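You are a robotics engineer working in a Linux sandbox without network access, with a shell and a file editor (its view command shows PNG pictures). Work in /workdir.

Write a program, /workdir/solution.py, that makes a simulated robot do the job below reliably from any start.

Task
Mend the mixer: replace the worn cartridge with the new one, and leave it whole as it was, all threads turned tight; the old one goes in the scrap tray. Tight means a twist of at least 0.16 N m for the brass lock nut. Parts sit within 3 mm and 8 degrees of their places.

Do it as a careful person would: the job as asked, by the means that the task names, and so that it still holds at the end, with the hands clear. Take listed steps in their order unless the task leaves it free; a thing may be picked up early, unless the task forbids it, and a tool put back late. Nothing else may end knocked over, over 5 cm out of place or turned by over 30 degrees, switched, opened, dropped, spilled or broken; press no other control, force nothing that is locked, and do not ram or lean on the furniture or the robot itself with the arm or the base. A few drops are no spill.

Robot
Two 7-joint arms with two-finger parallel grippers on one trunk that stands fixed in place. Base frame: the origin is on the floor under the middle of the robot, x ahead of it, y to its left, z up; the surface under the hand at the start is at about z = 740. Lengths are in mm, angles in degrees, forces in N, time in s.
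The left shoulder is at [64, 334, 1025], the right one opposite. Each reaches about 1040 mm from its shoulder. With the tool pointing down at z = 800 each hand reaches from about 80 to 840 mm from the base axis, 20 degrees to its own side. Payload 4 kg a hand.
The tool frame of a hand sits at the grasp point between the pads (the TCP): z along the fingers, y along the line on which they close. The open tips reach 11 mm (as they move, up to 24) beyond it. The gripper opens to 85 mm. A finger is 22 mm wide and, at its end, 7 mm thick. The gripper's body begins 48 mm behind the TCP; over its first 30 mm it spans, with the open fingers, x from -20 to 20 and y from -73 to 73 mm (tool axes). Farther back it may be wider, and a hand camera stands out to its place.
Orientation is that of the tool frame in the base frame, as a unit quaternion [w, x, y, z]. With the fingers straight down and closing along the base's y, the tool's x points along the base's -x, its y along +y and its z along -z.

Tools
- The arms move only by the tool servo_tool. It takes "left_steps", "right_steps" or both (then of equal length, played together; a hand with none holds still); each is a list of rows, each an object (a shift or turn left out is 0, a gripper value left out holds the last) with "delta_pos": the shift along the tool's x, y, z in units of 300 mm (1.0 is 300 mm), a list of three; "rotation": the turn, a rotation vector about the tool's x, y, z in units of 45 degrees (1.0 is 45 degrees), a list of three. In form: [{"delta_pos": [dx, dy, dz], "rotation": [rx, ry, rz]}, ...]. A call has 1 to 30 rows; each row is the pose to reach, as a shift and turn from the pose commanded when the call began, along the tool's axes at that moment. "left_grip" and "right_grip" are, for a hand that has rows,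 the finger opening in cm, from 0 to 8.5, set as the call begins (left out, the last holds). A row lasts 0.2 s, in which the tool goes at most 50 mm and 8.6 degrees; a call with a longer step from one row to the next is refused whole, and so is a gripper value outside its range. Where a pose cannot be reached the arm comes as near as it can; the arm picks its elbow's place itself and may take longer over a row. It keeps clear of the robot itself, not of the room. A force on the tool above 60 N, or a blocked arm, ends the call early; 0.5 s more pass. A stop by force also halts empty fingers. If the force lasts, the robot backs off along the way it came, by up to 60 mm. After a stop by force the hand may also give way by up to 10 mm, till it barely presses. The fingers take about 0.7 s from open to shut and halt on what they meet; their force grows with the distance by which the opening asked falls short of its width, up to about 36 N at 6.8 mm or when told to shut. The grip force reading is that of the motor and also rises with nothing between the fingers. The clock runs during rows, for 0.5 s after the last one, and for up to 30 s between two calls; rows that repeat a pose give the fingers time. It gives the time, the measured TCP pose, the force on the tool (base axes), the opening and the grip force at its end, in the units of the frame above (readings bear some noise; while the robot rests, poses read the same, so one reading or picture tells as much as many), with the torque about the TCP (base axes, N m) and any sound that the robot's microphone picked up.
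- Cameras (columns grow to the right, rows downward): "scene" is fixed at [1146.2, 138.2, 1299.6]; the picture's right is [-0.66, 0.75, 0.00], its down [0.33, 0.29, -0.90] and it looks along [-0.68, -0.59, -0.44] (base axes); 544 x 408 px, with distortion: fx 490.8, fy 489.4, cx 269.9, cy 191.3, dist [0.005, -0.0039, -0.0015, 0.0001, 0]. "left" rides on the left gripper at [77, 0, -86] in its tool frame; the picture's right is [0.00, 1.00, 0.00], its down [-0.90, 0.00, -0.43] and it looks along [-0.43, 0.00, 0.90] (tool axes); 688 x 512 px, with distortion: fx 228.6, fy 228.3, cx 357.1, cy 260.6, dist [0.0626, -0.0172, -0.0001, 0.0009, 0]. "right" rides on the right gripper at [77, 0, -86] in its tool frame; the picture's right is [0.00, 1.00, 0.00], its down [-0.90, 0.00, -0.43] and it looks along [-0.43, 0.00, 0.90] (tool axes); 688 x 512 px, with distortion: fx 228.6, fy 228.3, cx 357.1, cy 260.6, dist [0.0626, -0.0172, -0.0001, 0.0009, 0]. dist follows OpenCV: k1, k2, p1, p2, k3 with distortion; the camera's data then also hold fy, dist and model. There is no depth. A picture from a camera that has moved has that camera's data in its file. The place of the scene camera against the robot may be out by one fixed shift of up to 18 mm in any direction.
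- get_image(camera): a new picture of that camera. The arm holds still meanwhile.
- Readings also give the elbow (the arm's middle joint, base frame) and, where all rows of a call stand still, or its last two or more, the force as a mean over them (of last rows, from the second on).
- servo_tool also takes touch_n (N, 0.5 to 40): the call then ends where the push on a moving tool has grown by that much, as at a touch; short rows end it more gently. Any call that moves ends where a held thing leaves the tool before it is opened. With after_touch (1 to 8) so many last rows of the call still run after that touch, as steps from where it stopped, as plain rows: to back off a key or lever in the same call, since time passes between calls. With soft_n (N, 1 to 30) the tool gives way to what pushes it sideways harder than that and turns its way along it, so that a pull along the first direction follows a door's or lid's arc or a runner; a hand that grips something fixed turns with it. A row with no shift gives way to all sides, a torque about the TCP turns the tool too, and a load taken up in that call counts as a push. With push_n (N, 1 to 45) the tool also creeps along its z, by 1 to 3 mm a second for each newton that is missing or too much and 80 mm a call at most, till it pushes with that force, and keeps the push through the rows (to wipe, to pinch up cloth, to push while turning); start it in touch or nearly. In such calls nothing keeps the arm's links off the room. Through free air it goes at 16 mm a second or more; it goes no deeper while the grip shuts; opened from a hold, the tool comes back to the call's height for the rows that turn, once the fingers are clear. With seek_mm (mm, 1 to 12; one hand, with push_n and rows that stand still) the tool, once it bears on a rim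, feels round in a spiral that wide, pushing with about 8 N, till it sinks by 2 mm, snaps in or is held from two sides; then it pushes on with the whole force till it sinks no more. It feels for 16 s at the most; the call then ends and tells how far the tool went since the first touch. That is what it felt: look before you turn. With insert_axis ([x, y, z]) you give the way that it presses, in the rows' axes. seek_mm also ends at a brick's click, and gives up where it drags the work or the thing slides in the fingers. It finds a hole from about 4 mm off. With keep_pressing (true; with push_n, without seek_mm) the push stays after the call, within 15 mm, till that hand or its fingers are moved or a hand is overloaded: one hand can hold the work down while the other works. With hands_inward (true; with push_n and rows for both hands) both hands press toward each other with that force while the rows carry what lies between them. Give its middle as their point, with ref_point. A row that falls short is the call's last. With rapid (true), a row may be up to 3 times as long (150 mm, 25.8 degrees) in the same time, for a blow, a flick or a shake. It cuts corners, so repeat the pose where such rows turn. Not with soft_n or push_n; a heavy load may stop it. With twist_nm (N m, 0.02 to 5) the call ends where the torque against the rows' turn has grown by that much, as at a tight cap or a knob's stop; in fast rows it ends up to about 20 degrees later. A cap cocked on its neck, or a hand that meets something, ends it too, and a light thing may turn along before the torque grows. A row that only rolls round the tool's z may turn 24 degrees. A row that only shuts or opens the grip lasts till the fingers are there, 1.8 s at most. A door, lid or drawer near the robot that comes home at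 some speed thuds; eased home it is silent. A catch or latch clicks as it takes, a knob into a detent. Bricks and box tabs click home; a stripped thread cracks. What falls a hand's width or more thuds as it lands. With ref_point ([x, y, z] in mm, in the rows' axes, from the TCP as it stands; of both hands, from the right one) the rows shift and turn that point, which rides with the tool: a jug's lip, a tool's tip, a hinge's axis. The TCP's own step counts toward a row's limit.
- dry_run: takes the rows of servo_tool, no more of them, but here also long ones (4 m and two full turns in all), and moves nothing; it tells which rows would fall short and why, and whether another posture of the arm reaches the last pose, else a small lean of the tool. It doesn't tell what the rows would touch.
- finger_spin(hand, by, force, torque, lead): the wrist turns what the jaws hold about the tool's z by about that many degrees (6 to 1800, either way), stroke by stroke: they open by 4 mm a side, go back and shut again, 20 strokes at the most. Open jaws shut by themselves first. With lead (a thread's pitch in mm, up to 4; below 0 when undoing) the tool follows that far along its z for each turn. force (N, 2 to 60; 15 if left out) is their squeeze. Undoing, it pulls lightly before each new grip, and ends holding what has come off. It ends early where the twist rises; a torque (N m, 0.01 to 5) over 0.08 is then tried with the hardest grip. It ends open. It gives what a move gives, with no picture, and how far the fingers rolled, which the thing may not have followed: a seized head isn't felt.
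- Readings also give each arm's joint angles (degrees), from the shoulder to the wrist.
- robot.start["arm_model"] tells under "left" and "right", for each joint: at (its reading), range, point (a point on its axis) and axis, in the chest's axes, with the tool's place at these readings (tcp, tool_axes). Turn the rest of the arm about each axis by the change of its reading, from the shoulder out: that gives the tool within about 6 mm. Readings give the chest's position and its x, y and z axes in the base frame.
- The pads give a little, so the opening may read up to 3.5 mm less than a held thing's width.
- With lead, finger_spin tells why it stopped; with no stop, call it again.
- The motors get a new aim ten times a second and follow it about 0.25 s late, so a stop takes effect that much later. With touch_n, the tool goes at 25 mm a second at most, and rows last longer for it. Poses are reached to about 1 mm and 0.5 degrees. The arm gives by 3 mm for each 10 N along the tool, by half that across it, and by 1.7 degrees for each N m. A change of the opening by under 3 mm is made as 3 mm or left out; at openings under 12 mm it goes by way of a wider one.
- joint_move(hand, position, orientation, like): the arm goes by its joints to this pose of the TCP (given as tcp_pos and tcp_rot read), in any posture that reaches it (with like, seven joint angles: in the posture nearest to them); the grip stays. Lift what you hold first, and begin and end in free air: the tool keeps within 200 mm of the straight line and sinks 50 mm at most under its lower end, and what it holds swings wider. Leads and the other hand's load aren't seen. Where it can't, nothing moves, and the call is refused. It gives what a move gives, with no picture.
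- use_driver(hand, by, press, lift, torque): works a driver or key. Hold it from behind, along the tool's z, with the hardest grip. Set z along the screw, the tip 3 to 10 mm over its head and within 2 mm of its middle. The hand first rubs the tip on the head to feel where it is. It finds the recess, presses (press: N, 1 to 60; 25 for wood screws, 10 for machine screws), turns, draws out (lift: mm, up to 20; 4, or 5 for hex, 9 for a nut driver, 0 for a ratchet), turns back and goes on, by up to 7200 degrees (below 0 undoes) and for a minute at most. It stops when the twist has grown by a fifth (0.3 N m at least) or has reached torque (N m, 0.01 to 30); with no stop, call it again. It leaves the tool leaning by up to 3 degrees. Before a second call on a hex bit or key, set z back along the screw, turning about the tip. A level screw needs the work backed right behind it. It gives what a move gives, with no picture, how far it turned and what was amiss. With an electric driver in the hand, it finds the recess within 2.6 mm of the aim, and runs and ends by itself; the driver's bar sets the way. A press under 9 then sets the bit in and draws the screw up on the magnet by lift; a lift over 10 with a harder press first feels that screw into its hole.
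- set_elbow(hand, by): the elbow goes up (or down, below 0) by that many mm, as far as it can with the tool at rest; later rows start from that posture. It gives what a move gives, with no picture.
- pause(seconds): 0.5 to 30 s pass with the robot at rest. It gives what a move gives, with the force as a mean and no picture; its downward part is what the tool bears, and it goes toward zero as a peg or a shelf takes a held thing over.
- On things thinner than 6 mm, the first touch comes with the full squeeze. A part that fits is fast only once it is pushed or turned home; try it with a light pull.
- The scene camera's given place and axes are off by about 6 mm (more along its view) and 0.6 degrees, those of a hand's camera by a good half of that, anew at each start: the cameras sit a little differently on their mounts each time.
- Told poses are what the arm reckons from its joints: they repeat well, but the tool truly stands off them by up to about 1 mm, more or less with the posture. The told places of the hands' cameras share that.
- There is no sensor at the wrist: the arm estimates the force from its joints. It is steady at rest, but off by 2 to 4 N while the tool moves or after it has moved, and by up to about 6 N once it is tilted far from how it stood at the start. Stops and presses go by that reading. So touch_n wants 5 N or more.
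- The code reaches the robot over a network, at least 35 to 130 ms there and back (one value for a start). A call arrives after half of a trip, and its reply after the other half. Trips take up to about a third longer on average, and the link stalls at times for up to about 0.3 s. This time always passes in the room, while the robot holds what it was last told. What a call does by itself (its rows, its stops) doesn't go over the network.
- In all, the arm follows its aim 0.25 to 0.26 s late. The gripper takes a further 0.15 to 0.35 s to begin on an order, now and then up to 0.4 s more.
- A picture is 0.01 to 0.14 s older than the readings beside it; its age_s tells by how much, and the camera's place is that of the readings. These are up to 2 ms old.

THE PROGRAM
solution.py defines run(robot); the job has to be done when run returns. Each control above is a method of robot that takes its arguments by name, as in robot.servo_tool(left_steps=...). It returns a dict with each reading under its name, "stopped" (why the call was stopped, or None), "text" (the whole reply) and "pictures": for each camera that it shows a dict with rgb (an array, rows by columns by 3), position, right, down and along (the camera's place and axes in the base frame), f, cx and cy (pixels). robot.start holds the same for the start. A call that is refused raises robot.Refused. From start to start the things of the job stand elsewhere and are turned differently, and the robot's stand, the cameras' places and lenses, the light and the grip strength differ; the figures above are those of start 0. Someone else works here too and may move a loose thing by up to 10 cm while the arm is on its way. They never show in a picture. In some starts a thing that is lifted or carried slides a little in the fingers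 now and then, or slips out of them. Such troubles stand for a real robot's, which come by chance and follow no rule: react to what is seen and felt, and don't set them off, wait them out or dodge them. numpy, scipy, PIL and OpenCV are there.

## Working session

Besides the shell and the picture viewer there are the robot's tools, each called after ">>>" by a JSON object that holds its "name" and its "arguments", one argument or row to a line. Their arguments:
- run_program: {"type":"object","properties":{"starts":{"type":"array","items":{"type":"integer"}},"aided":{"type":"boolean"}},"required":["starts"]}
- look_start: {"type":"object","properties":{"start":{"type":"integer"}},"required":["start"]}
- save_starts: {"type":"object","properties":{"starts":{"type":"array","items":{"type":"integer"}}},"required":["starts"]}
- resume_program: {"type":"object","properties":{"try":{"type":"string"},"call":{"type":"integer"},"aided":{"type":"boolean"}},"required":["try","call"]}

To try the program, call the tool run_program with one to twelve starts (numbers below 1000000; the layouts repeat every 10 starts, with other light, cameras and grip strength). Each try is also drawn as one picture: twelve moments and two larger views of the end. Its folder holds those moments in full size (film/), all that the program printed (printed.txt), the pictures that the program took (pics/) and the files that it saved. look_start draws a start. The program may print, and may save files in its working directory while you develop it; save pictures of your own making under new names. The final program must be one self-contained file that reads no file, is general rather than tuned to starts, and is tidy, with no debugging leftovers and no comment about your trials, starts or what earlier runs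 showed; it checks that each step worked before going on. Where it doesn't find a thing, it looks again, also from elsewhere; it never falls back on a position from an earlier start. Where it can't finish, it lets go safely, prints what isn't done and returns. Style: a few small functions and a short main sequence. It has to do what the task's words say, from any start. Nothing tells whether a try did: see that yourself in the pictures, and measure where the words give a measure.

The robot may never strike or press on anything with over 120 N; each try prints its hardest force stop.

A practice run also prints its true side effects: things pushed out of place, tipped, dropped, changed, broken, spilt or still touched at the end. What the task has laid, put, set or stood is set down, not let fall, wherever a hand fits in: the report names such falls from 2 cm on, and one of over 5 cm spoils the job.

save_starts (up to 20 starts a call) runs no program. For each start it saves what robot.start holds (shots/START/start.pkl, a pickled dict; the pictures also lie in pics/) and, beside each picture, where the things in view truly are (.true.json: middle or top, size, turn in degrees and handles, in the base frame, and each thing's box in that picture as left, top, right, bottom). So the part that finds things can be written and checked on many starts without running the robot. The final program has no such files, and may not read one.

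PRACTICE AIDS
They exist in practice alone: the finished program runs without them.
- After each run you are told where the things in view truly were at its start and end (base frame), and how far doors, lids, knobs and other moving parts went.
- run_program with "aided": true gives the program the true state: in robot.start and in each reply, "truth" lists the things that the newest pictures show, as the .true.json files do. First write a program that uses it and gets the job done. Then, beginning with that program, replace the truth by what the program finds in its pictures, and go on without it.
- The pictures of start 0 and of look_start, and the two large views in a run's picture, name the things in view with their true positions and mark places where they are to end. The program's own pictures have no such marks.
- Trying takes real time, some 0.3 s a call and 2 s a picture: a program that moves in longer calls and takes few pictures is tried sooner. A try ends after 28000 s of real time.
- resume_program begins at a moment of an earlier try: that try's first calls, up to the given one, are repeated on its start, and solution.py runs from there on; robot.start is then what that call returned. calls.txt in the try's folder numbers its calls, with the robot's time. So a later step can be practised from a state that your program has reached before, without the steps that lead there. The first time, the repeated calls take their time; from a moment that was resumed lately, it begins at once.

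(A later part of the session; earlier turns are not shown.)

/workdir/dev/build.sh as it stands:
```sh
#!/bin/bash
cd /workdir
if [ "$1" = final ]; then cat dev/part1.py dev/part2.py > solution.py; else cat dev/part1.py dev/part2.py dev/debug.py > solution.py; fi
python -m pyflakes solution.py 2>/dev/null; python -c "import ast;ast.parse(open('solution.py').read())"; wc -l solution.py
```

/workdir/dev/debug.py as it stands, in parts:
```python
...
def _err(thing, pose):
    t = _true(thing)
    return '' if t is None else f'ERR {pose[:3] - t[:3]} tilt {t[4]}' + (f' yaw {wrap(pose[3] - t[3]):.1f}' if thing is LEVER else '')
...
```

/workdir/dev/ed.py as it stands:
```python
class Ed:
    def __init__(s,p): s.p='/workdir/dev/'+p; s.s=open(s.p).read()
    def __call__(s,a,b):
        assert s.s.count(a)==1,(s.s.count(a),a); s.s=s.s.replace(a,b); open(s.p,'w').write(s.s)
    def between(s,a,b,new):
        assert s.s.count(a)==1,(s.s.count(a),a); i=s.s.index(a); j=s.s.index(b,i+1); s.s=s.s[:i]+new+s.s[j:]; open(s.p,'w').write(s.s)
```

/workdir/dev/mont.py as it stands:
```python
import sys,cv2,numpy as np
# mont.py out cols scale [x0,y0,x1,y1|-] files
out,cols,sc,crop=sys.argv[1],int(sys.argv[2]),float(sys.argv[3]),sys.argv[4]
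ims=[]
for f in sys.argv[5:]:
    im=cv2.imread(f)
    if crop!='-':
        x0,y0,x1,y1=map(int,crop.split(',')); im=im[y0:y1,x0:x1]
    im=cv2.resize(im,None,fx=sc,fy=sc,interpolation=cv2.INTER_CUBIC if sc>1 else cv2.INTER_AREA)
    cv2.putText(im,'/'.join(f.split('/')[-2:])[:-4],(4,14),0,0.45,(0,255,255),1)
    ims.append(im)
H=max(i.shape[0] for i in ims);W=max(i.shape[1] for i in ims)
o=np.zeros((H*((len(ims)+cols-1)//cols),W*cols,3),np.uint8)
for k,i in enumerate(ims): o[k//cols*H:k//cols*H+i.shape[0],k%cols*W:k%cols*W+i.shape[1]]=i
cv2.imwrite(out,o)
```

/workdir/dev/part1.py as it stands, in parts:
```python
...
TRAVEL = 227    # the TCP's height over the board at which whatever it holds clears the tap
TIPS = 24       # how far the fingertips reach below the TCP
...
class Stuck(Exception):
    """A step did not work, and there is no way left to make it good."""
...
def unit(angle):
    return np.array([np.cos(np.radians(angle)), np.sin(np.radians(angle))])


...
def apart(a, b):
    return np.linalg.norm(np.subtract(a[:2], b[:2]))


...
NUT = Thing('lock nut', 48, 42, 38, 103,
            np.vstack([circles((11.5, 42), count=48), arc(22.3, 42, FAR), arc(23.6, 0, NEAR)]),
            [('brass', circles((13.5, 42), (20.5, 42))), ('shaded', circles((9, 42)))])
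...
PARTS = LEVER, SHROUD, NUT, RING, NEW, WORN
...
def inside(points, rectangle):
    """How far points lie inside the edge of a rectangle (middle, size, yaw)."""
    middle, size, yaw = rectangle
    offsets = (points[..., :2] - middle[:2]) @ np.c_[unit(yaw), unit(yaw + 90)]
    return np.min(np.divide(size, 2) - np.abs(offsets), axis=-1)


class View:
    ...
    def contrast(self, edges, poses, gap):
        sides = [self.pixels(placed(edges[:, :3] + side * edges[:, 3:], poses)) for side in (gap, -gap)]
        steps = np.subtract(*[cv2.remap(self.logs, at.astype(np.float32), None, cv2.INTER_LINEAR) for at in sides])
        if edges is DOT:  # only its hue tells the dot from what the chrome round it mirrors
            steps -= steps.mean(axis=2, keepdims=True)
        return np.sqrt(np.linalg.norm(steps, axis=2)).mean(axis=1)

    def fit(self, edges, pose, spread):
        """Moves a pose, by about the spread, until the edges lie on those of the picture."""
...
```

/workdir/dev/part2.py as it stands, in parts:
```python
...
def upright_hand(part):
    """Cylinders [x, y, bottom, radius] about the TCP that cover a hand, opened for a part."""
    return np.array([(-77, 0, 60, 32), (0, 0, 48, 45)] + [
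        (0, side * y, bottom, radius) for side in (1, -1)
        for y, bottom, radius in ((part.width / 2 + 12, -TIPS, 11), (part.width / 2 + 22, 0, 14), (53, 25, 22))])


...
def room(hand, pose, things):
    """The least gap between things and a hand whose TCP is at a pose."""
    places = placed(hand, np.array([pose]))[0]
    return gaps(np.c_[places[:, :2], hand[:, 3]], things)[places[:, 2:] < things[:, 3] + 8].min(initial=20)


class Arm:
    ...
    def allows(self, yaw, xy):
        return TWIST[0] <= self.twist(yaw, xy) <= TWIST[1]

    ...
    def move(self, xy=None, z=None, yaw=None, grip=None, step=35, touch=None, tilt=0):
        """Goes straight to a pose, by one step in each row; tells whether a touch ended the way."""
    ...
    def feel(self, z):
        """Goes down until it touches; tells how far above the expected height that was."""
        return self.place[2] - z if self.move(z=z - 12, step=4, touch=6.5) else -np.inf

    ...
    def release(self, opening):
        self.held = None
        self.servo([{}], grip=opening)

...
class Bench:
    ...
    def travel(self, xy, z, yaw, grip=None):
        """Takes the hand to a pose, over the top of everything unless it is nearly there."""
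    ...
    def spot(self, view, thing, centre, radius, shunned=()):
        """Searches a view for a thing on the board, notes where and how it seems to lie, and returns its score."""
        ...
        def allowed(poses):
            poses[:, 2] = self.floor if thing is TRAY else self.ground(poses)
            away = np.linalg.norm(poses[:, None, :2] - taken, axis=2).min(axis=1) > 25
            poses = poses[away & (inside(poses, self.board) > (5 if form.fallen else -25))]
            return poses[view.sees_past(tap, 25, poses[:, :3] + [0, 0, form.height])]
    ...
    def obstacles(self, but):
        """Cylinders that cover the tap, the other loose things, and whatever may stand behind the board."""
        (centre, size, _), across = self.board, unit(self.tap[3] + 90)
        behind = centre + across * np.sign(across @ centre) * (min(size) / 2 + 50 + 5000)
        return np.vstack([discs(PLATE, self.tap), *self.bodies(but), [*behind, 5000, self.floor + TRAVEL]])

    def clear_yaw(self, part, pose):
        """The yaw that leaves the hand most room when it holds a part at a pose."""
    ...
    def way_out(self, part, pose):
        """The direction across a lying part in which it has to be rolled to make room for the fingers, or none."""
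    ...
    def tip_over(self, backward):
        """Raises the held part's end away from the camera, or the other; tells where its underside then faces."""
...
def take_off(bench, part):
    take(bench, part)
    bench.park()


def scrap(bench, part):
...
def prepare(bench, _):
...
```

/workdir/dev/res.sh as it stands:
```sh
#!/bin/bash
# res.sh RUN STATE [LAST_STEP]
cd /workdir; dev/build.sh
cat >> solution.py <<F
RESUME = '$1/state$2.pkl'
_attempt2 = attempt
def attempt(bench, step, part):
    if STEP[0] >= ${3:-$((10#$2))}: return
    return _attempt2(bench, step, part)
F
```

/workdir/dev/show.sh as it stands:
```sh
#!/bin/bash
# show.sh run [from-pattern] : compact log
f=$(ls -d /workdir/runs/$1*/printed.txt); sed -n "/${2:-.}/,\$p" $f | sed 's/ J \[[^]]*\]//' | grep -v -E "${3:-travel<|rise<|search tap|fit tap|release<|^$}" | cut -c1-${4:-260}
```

```bash
cd /workdir; dev/show.sh 034_start66 'step 6' 'search|fit |^$|rest<|turn_nut|roll<|rise<|travel<' 170 | head -64
```

```text
=== [0] step 6 after call 0: take worn cartridge
        TRUE thrust ring [417.0, -510.0, 755.0] yaw -86.0 tilt 0 [751.0, 760.0]
        TRUE worn cartridge [453.0, -531.0, 769.0] yaw 143.0 tilt 90 [745.0, 793.0]
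[271.1] look v001_view_tap_lift_off
[274.0] lift_off<take r [ 567.5 -454.   958.2] yaw 45.3 F [ 0.7 -0.5  1.4] T 0.09 open 55.8   
[277.5] lift_off<take r [ 567.  -453.1  893.8] yaw 45.3 F [ 0.9 -0.7  0.6] T 0.11 open 55.8 {'touch_n': 10}  
[279.3] grasp<lift_off r [ 567.1 -453.1  894.1] yaw 45.3 F [ 1.  -0.4  0.5] T 0.12 open 0.0 {'right_grip': 0.0}  
[280.6] release<lift_off r [ 567.1 -453.1  894. ] yaw 45.3 F [ 1.  -0.6  0.4] T 0.12 open 55.1 {'right_grip': 5.5}  
[285.2] look v002_locate_pick
      . spot worn cartridge-lying [ 446.  -540.4  750.8   52.8] 0.76 ERR [-7.  -9.4  5.8] tilt 90.0 (2.8s)
[291.4] look v003_inspect_locate
      . spot worn cartridge-lying [ 444.2 -542.3  750.8   51.2] 0.88 ERR [ -8.8 -11.3   5.8] tilt 90.0 (1.7s)
[301.3] feel<new r [ 437.9 -536.9  864.4] yaw 141.1 F [ 0.6 -0.2  1.3] T 0.18 open 0.0 {'touch_n': 6.5}  
[305.1] feel<new r [ 438.8 -538.   809.1] yaw 141.0 F [ 0.2 -0.9  2.3] T 0.07 open 0.0 {'touch_n': 6.5} STOP row 16 (right hand): TOUCH 
      . feel -0.7 
[306.1] roll_clear<pick r [ 438.6 -537.8  808.9] yaw 141.1 F [-0.7 -2.3  5.4] T 0.19 open 0.0   
[308.6] roll_clear<pick r [ 467.2 -559.2  809.6] yaw 141.3 F [0.4 0.8 4.6] T 0.06 open 0.0   
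        TRUE chrome shroud [475.0, -601.0, 775.0] yaw -138.0 tilt 0 [751.0, 799.0]
        TRUE worn cartridge [465.0, -540.0, 769.0] yaw -37.0 tilt 90 [747.0, 791.0]
[311.8] look v004_inspect_locate
      . spot worn cartridge-lying [ 455.1 -550.4  750.8   50.2] 0.88 ERR [ -9.9 -10.4   3.8] tilt 90.0 (1.8s)
[321.7] feel<new r [ 448.7 -545.   861.3] yaw 140.2 F [ 1.5 -0.3  1.1] T 0.13 open 0.0 {'touch_n': 6.5}  
[325.5] feel<new r [ 448.9 -545.8  809.1] yaw 140.2 F [-0.2  0.6  0.7] T 0.01 open 0.0 {'touch_n': 6.5} STOP row 16 (right hand): TOUCH 
      . feel -0.7 
[326.4] roll_clear<pick r [ 449.1 -545.9  809. ] yaw 140.2 F [-0.7  0.7  4. ] T 0.01 open 0.0   
[329.0] roll_clear<pick r [ 477.6 -567.5  809.6] yaw 140.2 F [1.7 0.5 5.9] T 0.01 open 0.0   
        TRUE chrome shroud [486.0, -609.0, 775.0] yaw -138.0 tilt 0 [751.0, 799.0]
        TRUE worn cartridge [477.0, -549.0, 768.0] yaw -37.0 tilt 90 [746.0, 791.0]
[332.1] look v005_inspect_locate
      . spot worn cartridge-lying [ 469.5 -560.9  750.8   53.1] 0.90 ERR [ -7.5 -11.9   4.8] tilt 90.0 (1.8s)
[342.0] feel<new r [ 463.  -555.5  861.1] yaw 143.4 F [ 0.5 -0.6  0.9] T 0.04 open 0.0 {'touch_n': 6.5}  
[345.7] feel<new r [ 463.6 -556.7  809.7] yaw 143.3 F [ 1.5 -0.7  1.2] T 0.05 open 0.0 {'touch_n': 6.5} STOP row 15 (right hand): TOUCH 
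      . feel -0.1 
[346.6] roll_clear<pick r [ 463.6 -556.7  809.6] yaw 143.4 F [ 1.5 -1.   4.2] T -0.06 open 0.0   
[349.2] roll_clear<pick r [ 491.3 -577.6  809.2] yaw 143.3 F [-0.5  0.2  4.6] T 0.13 open 0.0   
        TRUE chrome shroud [500.0, -619.0, 775.0] yaw -138.0 tilt 0 [751.0, 799.0]
        TRUE worn cartridge [491.0, -559.0, 769.0] yaw -37.0 tilt 90 [744.0, 793.0]
[357.1] look v006_inspect_locate
      . spot worn cartridge-lying [ 481.4 -572.   750.8   53.2] 0.87 ERR [ -9.6 -13.    6.8] tilt 90.0 (2.1s)
[369.9] lift<pick r [ 481.7 -571.4  833.4] yaw -126.9 F [ 1.4 -0.1  0.7] T 0.13 open 57.5 {'touch_n': 10}  
[371.7] lift<pick r [ 482.1 -571.9  817.6] yaw -126.9 F [-0.8 -1.   2.5] T 0.06 open 57.5 {'touch_n': 10} STOP row 6 (right hand): TOUCH 
Trying again: the fingers met something on their way to the worn cartridge.
[372.5] release r [ 481.5 -571.3  817.8] yaw -126.9 F [-0.5 -0.8  3.6] T 0.00 open 58.1 {'right_grip': 5.75}  
[374.4]  r [ 481.3 -572.1  876.6] yaw -126.9 F [ 1.2 -0.9 -0.7] T 0.01 open 57.5   
        TRUE worn cartridge [489.0, -558.0, 769.0] yaw -37.0 tilt 90 [745.0, 792.0]
[384.1] look v007_inspect_locate
      . spot worn cartridge-lying [ 479.1 -570.1  750.8   52. ] 0.86 ERR [ -9.9 -12.1   5.8] tilt 90.0 (1.9s)
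[391.5] lift<pick r [ 481.8 -572.   816.2] yaw 52.0 F [-0.6 -0.5  2.4] T -0.04 open 58.1 {'touch_n': 10} STOP row 18 (right hand): TOUCH 
Trying again: the fingers met something on their way to the worn cartridge.
[392.3] release r [ 481.8 -571.8  816.4] yaw 52.0 F [-0.5 -0.3  2.4] T -0.05 open 58.1 {'right_grip': 5.8100000000000005}  
[394.3]  r [ 481.9 -571.9  875.7] yaw 52.0 F [ 0.4 -0.5 -1.7] T 0.16 open 57.5   
[404.3] look v008_inspect_locate
      . spot worn cartridge-lying [ 479.1 -570.5  750.8   53.2] 0.87 ERR [ -9.9 -12.5   5.8] tilt 90.0 (2.2s)
[416.8] lift<pick r [ 479.2 -570.5  833.5] yaw -126.5 F [ 0.8 -1.1  0.5] T 0.11 open 57.5 {'touch_n': 10}  
[418.6] lift<pick r [ 480.2 -570.6  817.5] yaw -126.5 F [0.4 1.  2.6] T -0.03 open 58.1 {'touch_n': 10} STOP row 6 (right hand): TOUCH 
Trying again: the fingers met something on their way to the worn cartridge.
[419.3] release r [ 479.7 -570.2  817.6] yaw -126.5 F [0.7 0.1 3.3] T 0.01 open 58.1 {'right_grip': 5.8100000000000005}  
[421.3]  r [ 479.7 -570.5  876.7] yaw -126.5 F [ 0.1  0.  -0.2] T -0.11 open 57.5   
[426.4] look v009_inspect_locate
      . spot worn cartridge-lying [ 481.6 -571.   750.8   55. ] 0.90 ERR [ -7.4 -13.    5.8] tilt 90.0 (1.7s)
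[438.6] lift<pick r [ 481.2 -571.3  833.4] yaw -125.0 F [ 0.6 -1.1  1.1] T 0.16 open 57.5 {'touch_n': 10}  
[440.5] lift<pick r [ 484.5 -572.5  816.6] yaw -125.0 F [-0.4 -0.1  3.1] T 0.10 open 58.1 {'touch_n': 10} STOP row 7 (right hand): TOUCH 
Trying again: the fingers met something on their way to the worn cartridge.
[441.2] release r [ 484.6 -572.6  816.6] yaw -125.0 F [0.1 0.1 3.1] T 0.11 open 58.1 {'right_grip': 5.8100000000000005}  
```

```bash
cd /workdir/dev; cat > e15.py <<'E'
from ed import Ed
e = Ed('part2.py')
e.between("    def roll_clear(", "    def tip_over(", '''    def way_out(self, part, pose):
        """The direction across a lying part in which it has to be rolled to make room for the fingers, or none."""
        for other in PARTS:
            known = self.places.get(other.name, pose)
            if 0 < apart(known, pose) < 130 and not self.spot(self.arm.view, other, known, 60):
                self.places[other.name] = known
        hand, things, across = upright_hand(part), self.obstacles(but=part), unit(pose[3] + 90)

        def worth(shift):
            place = pose + [*shift * across, 0, 0]
            grip = [*place[:2], place[2] + part.hold, self.clear_yaw(part, place)]
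            return min(room(hand, grip, things), inside(place, self.board) - 20, 0) - abs(shift) / 10
        return np.sign(max(range(-60, 61, 20), key=worth)) * across

    def roll_clear(self, part, pose):
        """Rolls a lying part a little under the fingertips, if it has to be; tells whether it was."""
        arm, way, top = self.arm, self.way_out(part, pose), pose[2] + part.height + TIPS
        if not way.any():
            return False
        yaw = max((yaw for yaw in (pose[3] + 90, pose[3] - 90) if arm.allows(yaw, pose)),
                  key=lambda yaw: room(upright_hand(part), [*pose[:2], top, yaw], self.obstacles(but=part)))
        self.travel(pose[:2] - 8 * way, self.floor + TRAVEL, yaw, grip=0)
        touched = abs(arm.feel(top)) < 8
        if touched:
            arm.move(z=arm.place[2] - 2)
            arm.move(pose[:2] + 28 * way, step=4)
            self.places[part.name] = pose + [*18 * way, 0, 0]
        arm.move(z=self.floor + TRAVEL)
        arm.release(part.width + 22)
        return touched

''')
E
python e15.py; cd /workdir; dev/res.sh 029_start66 06 7
```

```text
1108 solution.py
```

>>> {"name": "resume_program", "arguments": {
  "try": "029_start66",
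  "call": 118,
  "aided": true
}}

```text
start 66: the program ran to its end; ended at 613 s after 135 calls; force stops 0; side effects: none; picture: runs/035_start66/film.png
truly, at the start (base frame, mm): new cartridge middle [375.0, -446.0, 796.0], turned 24.0 degrees; tap lever middle [593.0, -426.0, 913.0], turned -135.0 degrees; chrome shroud middle [566.0, -453.0, 877.0], turned -135.0 degrees; scrap tray top [336.0, -648.0, 755.0], turned 45.0 degrees; scrap tray middle [336.0, -648.0, 763.0], turned -135.0 degrees; mixer tap body middle [593.0, -427.0, 809.0], turned -135.0 degrees; blue work board middle [556.0, -400.0, 745.0], turned -135.0 degrees
truly, at the end (base frame, mm): new cartridge middle [375.0, -445.0, 796.0], turned 22.0 degrees; thrust ring middle [365.0, -478.0, 755.0], turned -95.0 degrees; tap lever middle [504.0, -336.0, 763.0], turned -134.0 degrees; brass lock nut middle [588.0, -252.0, 772.0], turned 169.0 degrees; chrome shroud middle [466.0, -594.0, 775.0], turned -135.0 degrees; worn cartridge middle [337.0, -648.0, 800.0], turned -25.0 degrees; scrap tray top [337.0, -648.0, 755.0], turned 45.0 degrees; scrap tray middle [337.0, -648.0, 763.0], turned -135.0 degrees; mixer tap body middle [593.0, -427.0, 809.0], turned -135.0 degrees; blue work board middle [556.0, -400.0, 745.0], turned -135.0 degrees
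```

```bash
cd /workdir; dev/show.sh 035_start66 'step 6' 'search|fit |^$|rest<|turn_nut|roll<|rise<|travel<|release|tip_over<|look v' 150 | head -50; dev/res.sh 029_start63 06 7
```

```text
=== [0] step 6 after call 0: take worn cartridge
        TRUE thrust ring [417.0, -510.0, 755.0] yaw -86.0 tilt 0 [751.0, 760.0]
        TRUE worn cartridge [453.0, -531.0, 769.0] yaw 143.0 tilt 90 [745.0, 793.0]
[273.7] lift_off<take r [ 567.5 -453.4  958.1] yaw 45.1 F [ 1.  -0.9  1.2] T 0.19 open 55.8   
[277.1] lift_off<take r [ 567.  -453.7  893.8] yaw 45.1 F [ 1.5 -0.9  1. ] T 0.06 open 55.8 {'touch_n': 10}  
[278.8] grasp<lift_off r [ 567.1 -453.8  894. ] yaw 45.1 F [ 1.4 -1.1  1.2] T 0.06 open 0.0 {'right_grip': 0.0}  
      . spot worn cartridge-lying [ 445.2 -540.3  750.8   52. ] 0.77 ERR [-7.8 -9.3  5.8] tilt 90.0 (2.9s)
      . spot worn cartridge-lying [ 443.6 -542.   750.8   50.6] 0.88 ERR [ -9.4 -11.    5.8] tilt 90.0 (1.7s)
      . spot shroud [ 466.4 -593.1  750.8 -172. ] 0.81 ERR [ 0.4  0.9 -0.2] tilt 0.0 (1.1s)
      . spot thrust ring [ 416.1 -508.7  750.8  139.7] 0.98 ERR [-0.9  1.3 -0.2] tilt 0.0 
      . spot new cartridge [ 371.4 -441.1  750.8  133. ] 1.00 ERR [-4.6  4.9 -0.2] tilt 0.0 (1.8s)
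[303.9] feel<new r [ 450.1 -547.1  864.3] yaw 140.6 F [ 1.7 -1.   1.8] T -0.05 open 0.0 {'touch_n': 6.5}  
[307.8] feel<new r [ 450.  -547.8  809.1] yaw 140.6 F [ 0.7 -0.7  2.1] T 0.12 open 0.0 {'touch_n': 6.5} STOP row 17 (right hand): TOUCH 
      . feel -0.7 
[308.8] roll_clear<pick r [ 449.9 -547.6  809.1] yaw 140.6 F [-0.2 -1.6  5.2] T 0.12 open 0.0   
[311.5] roll_clear<pick r [ 421.4 -525.2  809.4] yaw 140.4 F [-0.6 -2.2  6.2] T -0.02 open 0.0   
[313.3] roll_clear<pick r [ 422.1 -524.   976.7] yaw 140.7 F [ 0.7 -1.6 -1. ] T 0.07 open 0.0   
        TRUE thrust ring [408.0, -503.0, 755.0] yaw -88.0 tilt 0 [751.0, 760.0]
        TRUE worn cartridge [437.0, -519.0, 768.0] yaw 143.0 tilt 90 [749.0, 787.0]
      . spot worn cartridge-lying [ 428.1 -531.6  750.8   53.6] 0.87 ERR [ -8.9 -12.6   1.8] tilt 90.0 (1.7s)
      . spot shroud [ 466.1 -593.4  750.8  -58.6] 0.88 ERR [ 0.1  0.6 -0.2] tilt 0.0 (1.2s)
      . spot thrust ring [ 407.6 -503.3  750.8  -64.4] 0.99 ERR [-0.4 -0.3 -0.2] tilt 0.0 
      . spot new cartridge [ 373.8 -445.7  750.8  123. ] 0.84 ERR [-2.2  0.3 -0.2] tilt 0.0 (1.9s)
[338.6] feel<new r [ 434.8 -536.7  861.4] yaw 143.6 F [ 0.5 -1.1  0.8] T 0.16 open 0.0 {'touch_n': 6.5}  
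[342.1] feel<new r [ 435.2 -536.5  809.7] yaw 143.6 F [ 0.4 -0.5  1.7] T 0.00 open 0.0 {'touch_n': 6.5} STOP row 15 (right hand): TOUCH 
      . feel -0.1 
[343.0] roll_clear<pick r [ 435.3 -536.5  809.5] yaw 143.7 F [-0.4 -0.4  4.6] T -0.08 open 0.0   
[345.8] roll_clear<pick r [ 405.9 -514.6  809.8] yaw 143.6 F [3.3 0.5 5.2] T 0.03 open 0.0   
[347.6] roll_clear<pick r [ 405.1 -514.8  977. ] yaw 143.6 F [ 1.  -1.7  1.6] T 0.11 open 0.0   
        TRUE thrust ring [394.0, -492.0, 755.0] yaw -93.0 tilt 0 [751.0, 760.0]
        TRUE worn cartridge [424.0, -509.0, 769.0] yaw 142.0 tilt 90 [745.0, 792.0]
      . spot worn cartridge-lying [ 414.5 -521.4  750.8   53.1] 0.72 ERR [ -9.5 -12.4   5.8] tilt 90.0 (1.9s)
      . spot worn cartridge-lying [ 415.3 -521.7  750.8   52.7] 0.80 ERR [ -8.7 -12.7   5.8] tilt 90.0 (2.1s)
      . spot shroud [ 467.  -593.3  750.8    6.8] 0.99 ERR [ 1.   0.7 -0.2] tilt 0.0 (1.4s)
      . spot thrust ring [ 394.8 -491.2  750.8   97.6] 0.92 ERR [ 0.8  0.8 -0.2] tilt 0.0 
      . spot new cartridge [ 375.1 -440.9  750.8   99.9] 0.88 ERR [-0.9  5.1 -0.2] tilt 0.0 (2.1s)
[383.5] feel<new r [ 421.8 -526.4  861.9] yaw 142.7 F [ 1.4 -0.5  1.1] T 0.15 open 0.0 {'touch_n': 6.5}  
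[387.2] feel<new r [ 422.1 -526.5  808.9] yaw 142.8 F [ 0.1 -0.5  1.1] T 0.02 open 0.0 {'touch_n': 6.5} STOP row 16 (right hand): TOUCH 
      . feel -0.9 
[388.2] roll_clear<pick r [ 422.1 -526.6  808.9] yaw 142.8 F [-0.6 -0.6  5.1] T 0.03 open 0.0   
[390.9] roll_clear<pick r [ 393.7 -504.5  809.8] yaw 142.8 F [ 1.2 -1.   5.5] T 0.02 open 0.0   
[392.7] roll_clear<pick r [ 392.6 -505.2  976.1] yaw 142.7 F [ 0.9 -0.2 -0.6] T -0.07 open 0.0   
        TRUE thrust ring [383.0, -483.0, 755.0] yaw -94.0 tilt 0 [751.0, 760.0]
        TRUE worn cartridge [411.0, -499.0, 768.0] yaw -38.0 tilt 90 [745.0, 792.0]
      . spot worn cartridge-lying [ 401.5 -511.   750.8   52. ] 0.81 ERR [ -9.5 -12.    5.8] tilt 90.0 (1.7s)
      . spot shroud [ 466.  -593.2  750.8  -53.8] 0.82 ERR [ 0.   0.8 -0.2] tilt 0.0 
      . spot thrust ring [ 382.7 -483.2  750.8  -57.4] 0.94 ERR [-0.3 -0.2 -0.2] tilt 0.0 
      . spot new cartridge [ 375.8 -445.7  750.8   -0.7] 1.00 ERR [-0.2  0.3 -0.2] tilt 0.0 (1.5s)
[418.7] feel<new r [ 407.7 -516.5  861.6] yaw 142.0 F [-0.3 -0.8  0.2] T -0.05 open 0.0 {'touch_n': 6.5}  
[422.3] feel<new r [ 407.7 -516.6  809.8] yaw 142.0 F [ 0.  -1.4  2.7] T 0.05 open 0.0 {'touch_n': 6.5} STOP row 15 (right hand): TOUCH 
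1108 solution.py
```

>>> {"name": "resume_program", "arguments": {
  "try": "029_start63",
  "call": 134,
  "aided": true
}}

```text
start 63: the program ran to its end; ended at 528 s after 104 calls; force stops 0; side effects: none; picture: runs/036_start63/film.png
truly, at the start (base frame, mm): new cartridge middle [576.0, -145.0, 796.0], turned 130.0 degrees; tap lever middle [571.0, 68.0, 913.0], turned -90.0 degrees; chrome shroud middle [571.0, 30.0, 877.0], turned -90.0 degrees; scrap tray top [546.0, -270.0, 755.0], turned 90.0 degrees; mixer tap body middle [571.0, 67.0, 809.0], turned -90.0 degrees; blue work board middle [526.0, 60.0, 745.0], turned -90.0 degrees; scrap tray middle [546.0, -270.0, 763.0], turned -90.0 degrees
truly, at the end (base frame, mm): new cartridge middle [576.0, -145.0, 796.0], turned 130.0 degrees; thrust ring middle [462.0, 181.0, 755.0], turned -99.0 degrees; tap lever middle [441.0, 67.0, 763.0], turned -89.0 degrees; brass lock nut middle [448.0, -128.0, 772.0], turned -54.0 degrees; chrome shroud middle [442.0, -50.0, 775.0], turned -105.0 degrees; worn cartridge middle [548.0, -281.0, 800.0], turned -77.0 degrees; scrap tray top [545.0, -282.0, 755.0], turned 96.0 degrees; scrap tray middle [545.0, -282.0, 763.0], turned -84.0 degrees
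```

```bash
cd /workdir; dev/show.sh 036_start63 'step 6' 'search|fit |^$|rest<|turn_nut|roll<|rise<|travel<|release|tip_over<|look v' 150 | head -50; ls runs/031_start64/v0[23]*.png | head -20
```

```text
=== [0] step 6 after call 0: take worn cartridge
        TRUE worn cartridge [514.0, -168.0, 768.0] yaw -149.0 tilt 90 [748.0, 789.0]
[298.9] lift_off<take r [571.   29.9 957.5] yaw 90.6 F [-2.6 -0.5 -1.6] T 0.08 open 54.7   
[302.2] lift_off<take r [570.7  30.1 893. ] yaw 90.6 F [-1.8 -1.1  0.1] T 0.04 open 54.7 {'touch_n': 10}  
[304.0] grasp<lift_off r [571.3  29.8 893.5] yaw 90.6 F [-1.  -0.4 -0.8] T 0.00 open 0.0 {'right_grip': 0.0}  
      . spot worn cartridge-lying [ 520.4 -182.3  750.4  119.3] 0.79 ERR [  6.4 -14.3   2.4] tilt 90.0 (2.7s)
      . spot worn cartridge-lying [ 521.4 -182.1  750.4  120. ] 0.84 ERR [  7.4 -14.1   2.4] tilt 90.0 (2.2s)
      . spot lock nut [ 461.8 -129.8  750.4  172.5] 0.95 ERR [-0.2  0.2 -0.6] tilt 0.0 (1.3s)
      . spot new cartridge [ 575.7 -144.6  750.4  173.2] 1.00 ERR [-0.3  0.4 -0.6] tilt 0.0 (1.7s)
[329.6] feel<new r [ 527.3 -177.8  863.5] yaw -150.1 F [-2.  -1.2 -1. ] T 0.23 open 0.0 {'touch_n': 6.5}  
[333.5] feel<new r [ 528.3 -178.3  809. ] yaw -150.1 F [-2.6 -1.4  1.1] T 0.17 open 0.0 {'touch_n': 6.5} STOP row 16 (right hand): TOUCH 
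      . feel -0.4 
[334.4] roll_clear<pick r [ 528.5 -178.2  809. ] yaw -150.1 F [-3.  -1.5  3.9] T 0.18 open 0.0   
[337.0] roll_clear<pick r [ 498.5 -195.4  809.3] yaw -150.1 F [-0.4 -0.6  3.6] T 0.24 open 0.0   
[338.8] roll_clear<pick r [ 497.3 -195.2  976.9] yaw -150.1 F [-1.9 -1.2 -0.5] T 0.05 open 0.0   
        TRUE brass lock nut [453.0, -129.0, 772.0] yaw -49.0 tilt 0 [751.0, 793.0]
        TRUE worn cartridge [502.0, -176.0, 769.0] yaw -149.0 tilt 90 [745.0, 793.0]
        TRUE scrap tray [545.0, -277.0, 763.0] yaw -87.0 tilt 0 [751.0, 776.0]
      . spot worn cartridge-lying [ 511.5 -188.2  750.4  121.6] 0.83 ERR [  9.5 -12.2   5.4] tilt 90.0 (2.1s)
      . spot lock nut [ 453.1 -129.3  750.4  168.5] 0.98 ERR [ 0.1 -0.3 -0.6] tilt 0.0 (1.2s)
      . spot new cartridge [ 576.  -144.5  750.4   85. ] 1.00 ERR [-0.   0.5 -0.6] tilt 0.0 (1.5s)
[354.6] feel<new r [ 518.  -184.2  861.3] yaw -148.5 F [-1.1 -1.1 -0.1] T 0.09 open 0.0 {'touch_n': 6.5}  
[358.3] feel<new r [ 518.7 -183.6  809. ] yaw -148.5 F [-0.7 -0.8  2.1] T 0.15 open 0.0 {'touch_n': 6.5} STOP row 15 (right hand): TOUCH 
      . feel -0.4 
[359.2] roll_clear<pick r [ 518.6 -183.6  809. ] yaw -148.2 F [-0.8 -1.8  4. ] T 0.17 open 0.0   
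[362.0] roll_clear<pick r [ 488.1 -201.5  809.4] yaw -148.1 F [-2.4  1.2  5.6] T 0.22 open 0.0   
[363.8] roll_clear<pick r [ 486.8 -202.9  976.4] yaw -148.2 F [-1.2 -1.1 -0.7] T -0.03 open 0.0   
        TRUE brass lock nut [448.0, -128.0, 772.0] yaw -54.0 tilt 0 [751.0, 793.0]
        TRUE worn cartridge [488.0, -184.0, 768.0] yaw 31.0 tilt 90 [745.0, 792.0]
        TRUE scrap tray [545.0, -282.0, 763.0] yaw -84.0 tilt 0 [751.0, 776.0]
      . spot worn cartridge-lying [ 494.9 -197.1  750.4  120.6] 0.82 ERR [  6.9 -13.1   5.4] tilt 90.0 (1.6s)
      . spot lock nut [ 447.  -127.7  750.4   88.3] 1.00 ERR [-1.   0.3 -0.6] tilt 0.0 
      . spot new cartridge [ 579.9 -141.1  750.4   39.7] 1.00 ERR [ 3.9  3.9 -0.6] tilt 0.0 (1.6s)
[386.6] lift<pick r [ 494.6 -197.1  832.3] yaw 120.7 F [-1.  -0.2 -0.1] T -0.06 open 57.8 {'touch_n': 10}  
[389.5] lift<pick r [ 495.5 -197.2  778.3] yaw 120.7 F [-0.7 -0.6 -0.5] T 0.05 open 57.8 {'touch_n': 10}  
[391.4] grasp<lift r [ 495.6 -197.3  778.6] yaw 120.7 F [-0.9 -0.5 -0.5] T 0.03 open 34.6 {'right_grip': 0.0}  
[392.7] lift<pick r [ 494.9 -197.8  808.8] yaw 120.7 F [-1.7 -0.7 -2.6] T 0.21 open 34.6   
      . tipping_spot [ 427.8 -309.4  750.4 -106. ] r 370 tw 250 room -0 (2.1s)
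[405.1] feel<new r [ 428.2 -309.1  778.7] yaw -105.8 F [-2.3 -0.5  0.1] T 0.19 open 34.6 {'touch_n': 6.5} STOP row 10 (right hand): TOUCH 
      . feel 0.3 
[410.0] grasp<tip_over r [ 428.  -309.4  778.3] yaw -106.1 tilt 52 F [-1.5  0.4 -0.8] T 0.16 open 35.0 {'right_grip': 0.0}  
        TRUE worn cartridge [426.0, -316.0, 796.0] yaw -137.0 tilt 0 [751.0, 842.0]
      . spot worn cartridge [ 424.9 -315.2  750.4  -35. ] 0.92 ERR [-1.1  0.8 -0.6] tilt 0.0 (1.4s)
[437.6] lift<pick r [ 425.5 -314.9  836.9] yaw -89.6 F [-1.8 -0.4  0.1] T 0.14 open 55.5 {'touch_n': 10}  
[439.1] lift<pick r [ 425.3 -315.2  817.6] yaw -89.6 F [-1.6 -0.3 -0.3] T 0.05 open 55.5 {'touch_n': 10}  
[441.0] grasp<lift r [ 425.4 -315.2  817.7] yaw -89.6 F [-1.4 -0.3 -0.4] T 0.01 open 35.0 {'right_grip': 0.0}  
[442.3] lift<pick r [ 424.9 -315.3  847.6] yaw -89.6 F [-2.  -1.  -1.9] T 0.03 open 35.0   
=== [442] step 7 after call 60: scrap worn cartridge
Trying again: the worn cartridge is not in the fingers.
[446.4]  r [ 424.9 -314.8  977.7] yaw -89.6 F [-1.4  0.  -0.7] T 0.09 open 55.5   
runs/031_start64/v020_view_tap_lift_off.png
runs/031_start64/v021_inspect_locate.png
runs/031_start64/v022_view_tap_lift_off.png
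runs/031_start64/v023_view_tap_lift_off.png
runs/031_start64/v024_locate_pick.png
runs/031_start64/v025_inspect_locate.png
runs/031_start64/v026_inspect_locate.png
runs/031_start64/v027_inspect_locate.png
runs/031_start64/v028_inspect_locate.png
runs/031_start64/v029_inspect_locate.png
runs/031_start64/v030_locate_pick.png
runs/031_start64/v031_inspect_locate.png
runs/031_start64/v032_inspect_locate.png
runs/031_start64/v033_inspect_locate.png
runs/031_start64/v034_inspect_locate.png
runs/031_start64/v035_inspect_locate.png
runs/031_start64/v036_locate_pick.png
runs/031_start64/v037_inspect_locate.png
runs/031_start64/v038_inspect_locate.png
runs/031_start64/v039_inspect_locate.png
```

```bash
cd /workdir; python dev/mont.py pics/m.png 3 1.4 207,130,507,370 runs/031_start64/v02{4,5,6,7}*.png $(ls runs/031_start64/v*inspect*.png | tail -2); grep -n "TRUE worn\|TRUE new" runs/031_start64/printed.txt | tail -4; dev/show.sh 031_start64 'INJECT drop of worn' 'search|fit |^$|rest<|roll<|rise<|travel<|release|look v' 150 | head -24
```

```text
1:        TRUE new cartridge [357.0, -45.0, 796.0] yaw -102.0 tilt 0 [751.0, 842.0]
99:        TRUE worn cartridge [521.0, 179.0, 872.0] yaw -90.0 tilt 0 [827.0, 918.0]
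278:        TRUE worn cartridge [530.0, -152.0, 781.0] yaw -127.0 tilt 78 [748.0, 815.0]
672:        TRUE new cartridge [543.0, -30.0, 769.0] yaw -78.0 tilt 90 [748.0, 789.0]
INJECT drop of worn cartridge at [499.  -45.  977.8]
Trying again: the worn cartridge is not in the fingers.
        TRUE scrap tray [497.0, -122.0, 763.0] yaw -90.0 tilt 0 [751.0, 776.0]
[307.9] lift_off<take l [520.1 178.8 958.1] yaw 90.2 F [ 0.8 -0.3 -1.1] T -0.25 open 54.8   
[311.2] lift_off<take l [520.2 178.7 894.2] yaw 90.3 F [ 0.  -1.7  0.4] T -0.16 open 54.8 {'touch_n': 10}  
[313.0] grasp<lift_off l [520.3 178.6 894.4] yaw 90.3 F [ 0.2 -1.7  0.5] T -0.17 open 0.0 {'left_grip': 0.0}  
        TRUE worn cartridge [530.0, -152.0, 781.0] yaw -127.0 tilt 78 [748.0, 815.0]
      . spot worn cartridge [ 530.5 -113.3  754.7  -93.8] 0.75 ERR [ 0.5 38.7  6.7] tilt 78.0 (2.7s)
      . spot worn cartridge None 0.00  (1.9s)
      . spot worn cartridge [ 514.2 -116.6  754.7  -90. ] 0.65 ERR [-15.8  35.4   6.7] tilt 78.0 (1.9s)
      . spot worn cartridge-lying [432.1  38.7 750.7  97.3] 0.68 ERR [-97.9 190.7   2.7] tilt 78.0 (2.1s)
      . spot worn cartridge-lying [313.  -52.7 750.7 255.2] 0.73 ERR [-217.    99.3    2.7] tilt 78.0 (1.9s)
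      . spot worn cartridge-lying [383.2  45.8 750.7   5.2] 0.64 ERR [-146.8  197.8    2.7] tilt 78.0 (1.8s)
      . spot worn cartridge [ 526.  -139.7  754.7 -103.4] 0.73 ERR [-4.  12.3  6.7] tilt 78.0 (2.7s)
      . spot worn cartridge None 0.00  (1.8s)
      . spot worn cartridge [ 515.2 -129.   754.7  -86. ] 0.68 ERR [-14.8  23.    6.7] tilt 78.0 (1.8s)
      . spot worn cartridge-lying [423.7  33.8 750.7  88.8] 0.62 ERR [-106.3  185.8    2.7] tilt 78.0 (1.9s)
      . spot worn cartridge [472.1 -79.2 754.7 -43.4] 0.75 ERR [-57.9  72.8   6.7] tilt 78.0 (2.2s)
      . spot worn cartridge [ 502.2 -111.2  754.7  -68.4] 0.72 ERR [-27.8  40.8   6.7] tilt 78.0 (1.7s)
      . spot worn cartridge-lying [338.  255.4 750.7  84.3] 0.80 ERR [-192.   407.4    2.7] tilt 78.0 (2.7s)
      . spot worn cartridge [315.8 252.3 750.7  78.5] 0.67 ERR [-214.2  404.3    2.7] tilt 78.0 (1.9s)
      . spot worn cartridge None 0.00  (1.8s)
      . spot worn cartridge-lying [302.5 126.5 750.7  92.3] 0.76 ERR [-227.5  278.5    2.7] tilt 78.0 (1.6s)
      . spot worn cartridge None 0.00  (1.7s)
```

View /workdir/pics/m.png

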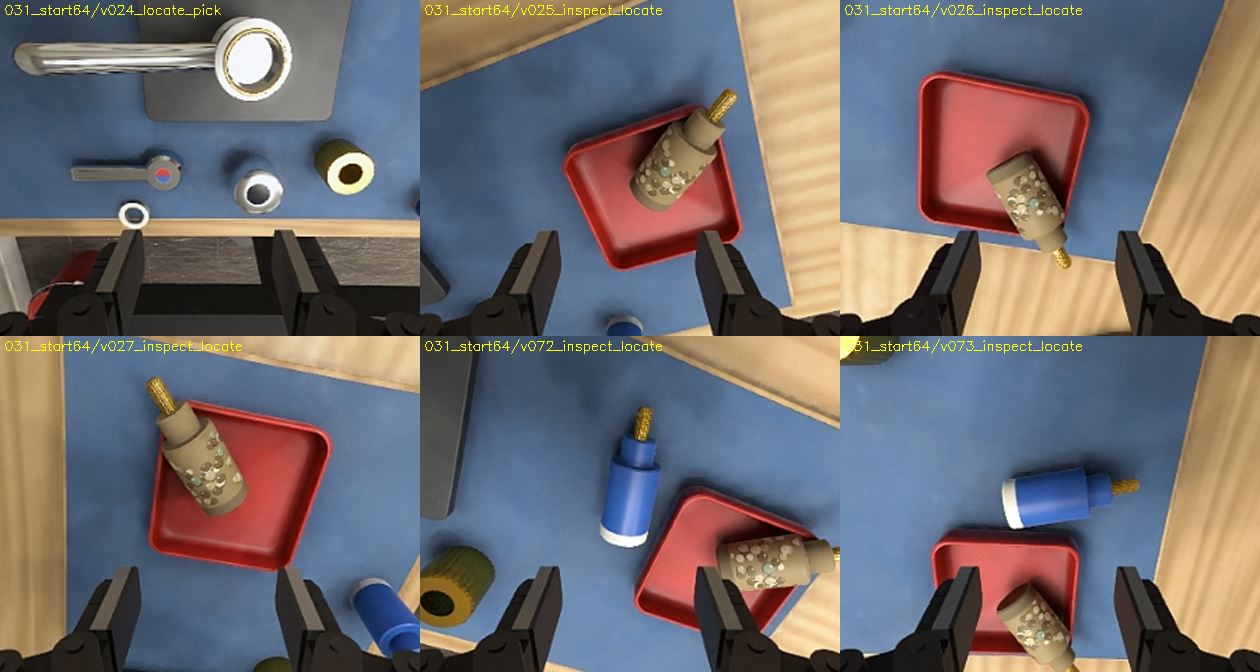

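```bash
cd /workdir/dev; cat > e16.py <<'E'
from ed import Ed
e = Ed('part1.py')
e("""        poses = allowed(poses)
""", """        poses = allowed(poses)
        if not len(poses):
            return None, 0
""")
e = Ed('part2.py')
e("""            pose, score = view.fit(form.edges, pose, [2, 2, 0, 3 * bool(form.marks)]), score - 0.06 * form.fallen
            merit = score + view.contrast(form.edges, pose[None], 1)[0]
            if score > 0.6 and merit > best:
                self.places[thing.name], self.forms[thing.name], best, found = pose, form, merit, score
""", """            score -= 0.06 * form.fallen
            if score > 0.6:
                pose = view.fit(form.edges, pose, [2, 2, 0, 3 * bool(form.marks)])
                merit = score + view.contrast(form.edges, pose[None], 1)[0]
                if merit > best:
                    self.places[thing.name], self.forms[thing.name], best, found = pose, form, merit, score
""")
e("""            return
    raise Stuck('the lock nut does not come off')
""", """            return
    arm.release(NUT.width + 20)
    raise Stuck('the lock nut does not come off')
""")
e("""def take_off(bench, part):
""", """def take_off(bench, part):
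    \"\"\"Moves a part from the tap to a free spot of the board.\"\"\"
""")
e("""def scrap(bench, part):
""", """def scrap(bench, part):
    \"\"\"Stands a part in the scrap tray.\"\"\"
""")
e("""def prepare(bench, _):
""", """def prepare(bench, _):
    \"\"\"Finds and measures the tap, and notes how its lever is turned.\"\"\"
""")
e = Ed('debug.py')
e("{r[0]} {r[1]:.2f} {_err(thing, r[0])}'", "{r[0]} {r[1]:.2f} {_err(thing, r[0]) if r[1] else 0}'")
e = Ed('inject.py')
e("(7, 8, rng.choice([4, 10]))", "(rng.choice([7, 8]), rng.choice([4, 10, 5, 9]))")
E
python e16.py; cd /workdir; awk 'length > 128 {print FILENAME": "FNR": "length}' dev/part1.py dev/part2.py; dev/build.sh; cat dev/inject.py >> solution.py
```

```text
dev/part1.py: 102: 131
dev/part2.py: 389: 137
1116 solution.py
```

>>> {"name": "run_program", "arguments": {
  "starts": [60,62,65,67,68,69,71,74],
  "aided": true
}}

```text
start 60: the program ran to its end; ended at 627 s after 268 calls; force stops 0; side effects: none; picture: runs/037_start60/film.png
truly, at the start (base frame, mm): new cartridge middle [477.0, -357.0, 796.0], turned -7.0 degrees; tap lever middle [699.0, -320.0, 913.0], turned -135.0 degrees; chrome shroud middle [672.0, -347.0, 877.0], turned -135.0 degrees; scrap tray top [465.0, -513.0, 755.0], turned 30.0 degrees; blue work board middle [662.0, -294.0, 745.0], turned -135.0 degrees; mixer tap body middle [699.0, -321.0, 809.0], turned -135.0 degrees
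truly, at the end (base frame, mm): new cartridge middle [673.0, -347.0, 872.0], turned 172.0 degrees; tap lever middle [700.0, -320.0, 913.0], turned -135.0 degrees; chrome shroud middle [673.0, -347.0, 877.0], turned -135.0 degrees; worn cartridge middle [468.0, -515.0, 800.0], turned -67.0 degrees; scrap tray top [465.0, -513.0, 755.0], turned 30.0 degrees; scrap tray middle [465.0, -513.0, 763.0], turned -150.0 degrees

start 62: the program ran to its end; ended at 1149 s after 485 calls; force stops 0; side effects: none; picture: runs/037_start62/film.png
truly, at the start (base frame, mm): new cartridge middle [397.0, -87.0, 796.0], turned -63.0 degrees; tap lever middle [521.0, 218.0, 913.0], turned -90.0 degrees; chrome shroud middle [521.0, 180.0, 877.0], turned -90.0 degrees; scrap tray top [496.0, -120.0, 755.0], turned 90.0 degrees; scrap tray middle [496.0, -120.0, 763.0], turned -90.0 degrees; mixer tap body middle [521.0, 217.0, 809.0], turned -90.0 degrees
truly, at the end (base frame, mm): tap lever middle [520.0, 219.0, 913.0], turned -88.0 degrees; chrome shroud middle [521.0, 180.0, 877.0], turned 3.0 degrees; worn cartridge middle [497.0, -117.0, 800.0], turned -90.0 degrees; scrap tray top [496.0, -120.0, 755.0], turned 90.0 degrees

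start 65: the program ran to its end; ended at 678 s after 286 calls; force stops 0; side effects: none; picture: runs/037_start65/film.png
truly, at the start (base frame, mm): new cartridge middle [667.0, -71.0, 796.0], turned -177.0 degrees; tap lever middle [621.0, 118.0, 913.0], turned -90.0 degrees; chrome shroud middle [621.0, 80.0, 877.0], turned -90.0 degrees; scrap tray top [460.0, -76.0, 755.0], turned 96.0 degrees; scrap tray middle [460.0, -76.0, 763.0], turned -84.0 degrees; mixer tap body middle [621.0, 117.0, 809.0], turned -90.0 degrees; blue work board middle [576.0, 110.0, 745.0], turned -90.0 degrees
truly, at the end (base frame, mm): tap lever middle [621.0, 119.0, 913.0], turned -89.0 degrees; chrome shroud middle [621.0, 80.0, 877.0], turned -90.0 degrees; worn cartridge middle [460.0, -75.0, 800.0], turned -90.0 degrees; scrap tray top [460.0, -76.0, 755.0], turned 96.0 degrees

start 67: the program ran to its end; ended at 924 s after 385 calls; force stops 0; side effects: none; picture: runs/037_start67/film.png
truly, at the start (base frame, mm): new cartridge middle [585.0, -61.0, 796.0], turned -37.0 degrees; tap lever middle [621.0, 118.0, 913.0], turned -90.0 degrees; chrome shroud middle [621.0, 80.0, 877.0], turned -90.0 degrees; scrap tray top [572.0, -189.0, 755.0], turned -180.0 degrees; scrap tray middle [572.0, -189.0, 763.0], turned 0.0 degrees; mixer tap body middle [621.0, 117.0, 809.0], turned -90.0 degrees
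truly, at the end (base frame, mm): tap lever middle [620.0, 118.0, 913.0], turned -87.0 degrees; chrome shroud middle [621.0, 80.0, 877.0], turned -90.0 degrees; worn cartridge middle [576.0, -190.0, 800.0], turned -90.0 degrees; scrap tray top [572.0, -189.0, 755.0], turned -180.0 degrees

start 68: the program ran to its end; ended at 846 s after 326 calls; force stops 0; side effects: none; picture: runs/037_start68/film.png
truly, at the start (base frame, mm): new cartridge middle [682.0, 38.0, 796.0], turned -96.0 degrees; tap lever middle [721.0, 218.0, 913.0], turned -90.0 degrees; chrome shroud middle [721.0, 180.0, 877.0], turned -90.0 degrees; scrap tray top [605.0, -96.0, 755.0], turned 129.0 degrees
truly, at the end (base frame, mm): new cartridge middle [695.0, -16.0, 769.0], turned 163.0 degrees; thrust ring middle [631.0, 410.0, 755.0], turned -33.0 degrees; tap lever middle [594.0, 217.0, 763.0], turned -94.0 degrees; brass lock nut middle [591.0, 101.0, 772.0], turned -112.0 degrees; chrome shroud middle [601.0, 340.0, 775.0], turned -90.0 degrees; worn cartridge middle [607.0, -93.0, 800.0], turned 139.0 degrees; scrap tray top [605.0, -96.0, 755.0], turned 129.0 degrees

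start 69: the program ran to its end; ended at 758 s after 343 calls; force stops 0; side effects: none; picture: runs/037_start69/film.png
truly, at the start (base frame, mm): new cartridge middle [549.0, -289.0, 796.0], turned -134.0 degrees; tap lever middle [699.0, -320.0, 913.0], turned -135.0 degrees; chrome shroud middle [672.0, -347.0, 877.0], turned -135.0 degrees; scrap tray top [501.0, -448.0, 755.0], turned 41.0 degrees; scrap tray middle [501.0, -448.0, 763.0], turned -139.0 degrees
truly, at the end (base frame, mm): new cartridge middle [651.0, -242.0, 768.0], turned -84.0 degrees; thrust ring middle [584.0, -257.0, 755.0], turned -71.0 degrees; tap lever middle [671.0, -179.0, 763.0], turned -139.0 degrees; brass lock nut middle [375.0, -437.0, 772.0], turned 158.0 degrees; chrome shroud middle [502.0, -587.0, 775.0], turned -135.0 degrees; worn cartridge middle [505.0, -448.0, 800.0], turned -126.0 degrees; scrap tray top [501.0, -448.0, 755.0], turned 41.0 degrees; scrap tray middle [501.0, -448.0, 763.0], turned -139.0 degrees

start 71: the program ran to its end; ended at 706 s after 299 calls; force stops 0; side effects: none; picture: runs/037_start71/film.png
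truly, at the start (base frame, mm): new cartridge middle [399.0, 22.0, 796.0], turned -100.0 degrees; tap lever middle [521.0, 218.0, 913.0], turned -90.0 degrees; chrome shroud middle [521.0, 180.0, 877.0], turned -90.0 degrees; scrap tray top [514.0, -68.0, 755.0], turned -134.0 degrees; scrap tray middle [514.0, -68.0, 763.0], turned 46.0 degrees; mixer tap body middle [521.0, 217.0, 809.0], turned -90.0 degrees; blue work board middle [476.0, 210.0, 745.0], turned -90.0 degrees
truly, at the end (base frame, mm): tap lever middle [521.0, 219.0, 913.0], turned -90.0 degrees; chrome shroud middle [521.0, 180.0, 877.0], turned -76.0 degrees; worn cartridge middle [515.0, -66.0, 800.0], turned 168.0 degrees; scrap tray top [514.0, -68.0, 755.0], turned -134.0 degrees

start 74: the program ran to its end; ended at 364 s after 160 calls; force stops 0; side effects: none; picture: runs/037_start74/film.png
truly, at the start (base frame, mm): new cartridge middle [357.0, -45.0, 796.0], turned -102.0 degrees; tap lever middle [521.0, 218.0, 913.0], turned -90.0 degrees; chrome shroud middle [521.0, 180.0, 877.0], turned -90.0 degrees; scrap tray top [496.0, -120.0, 755.0], turned 90.0 degrees; mixer tap body middle [521.0, 217.0, 809.0], turned -90.0 degrees; blue work board middle [476.0, 210.0, 745.0], turned -90.0 degrees; scrap tray middle [496.0, -120.0, 763.0], turned -90.0 degrees
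truly, at the end (base frame, mm): new cartridge middle [357.0, -45.0, 796.0], turned -102.0 degrees; thrust ring middle [443.0, 225.0, 762.0], turned 48.0 degrees; tap lever middle [415.0, 217.0, 763.0], turned -93.0 degrees; brass lock nut middle [402.0, 90.0, 772.0], turned -118.0 degrees; chrome shroud middle [402.0, 340.0, 775.0], turned -90.0 degrees; worn cartridge middle [521.0, 180.0, 872.0], turned -90.0 degrees; scrap tray top [496.0, -120.0, 755.0], turned 90.0 degrees
```

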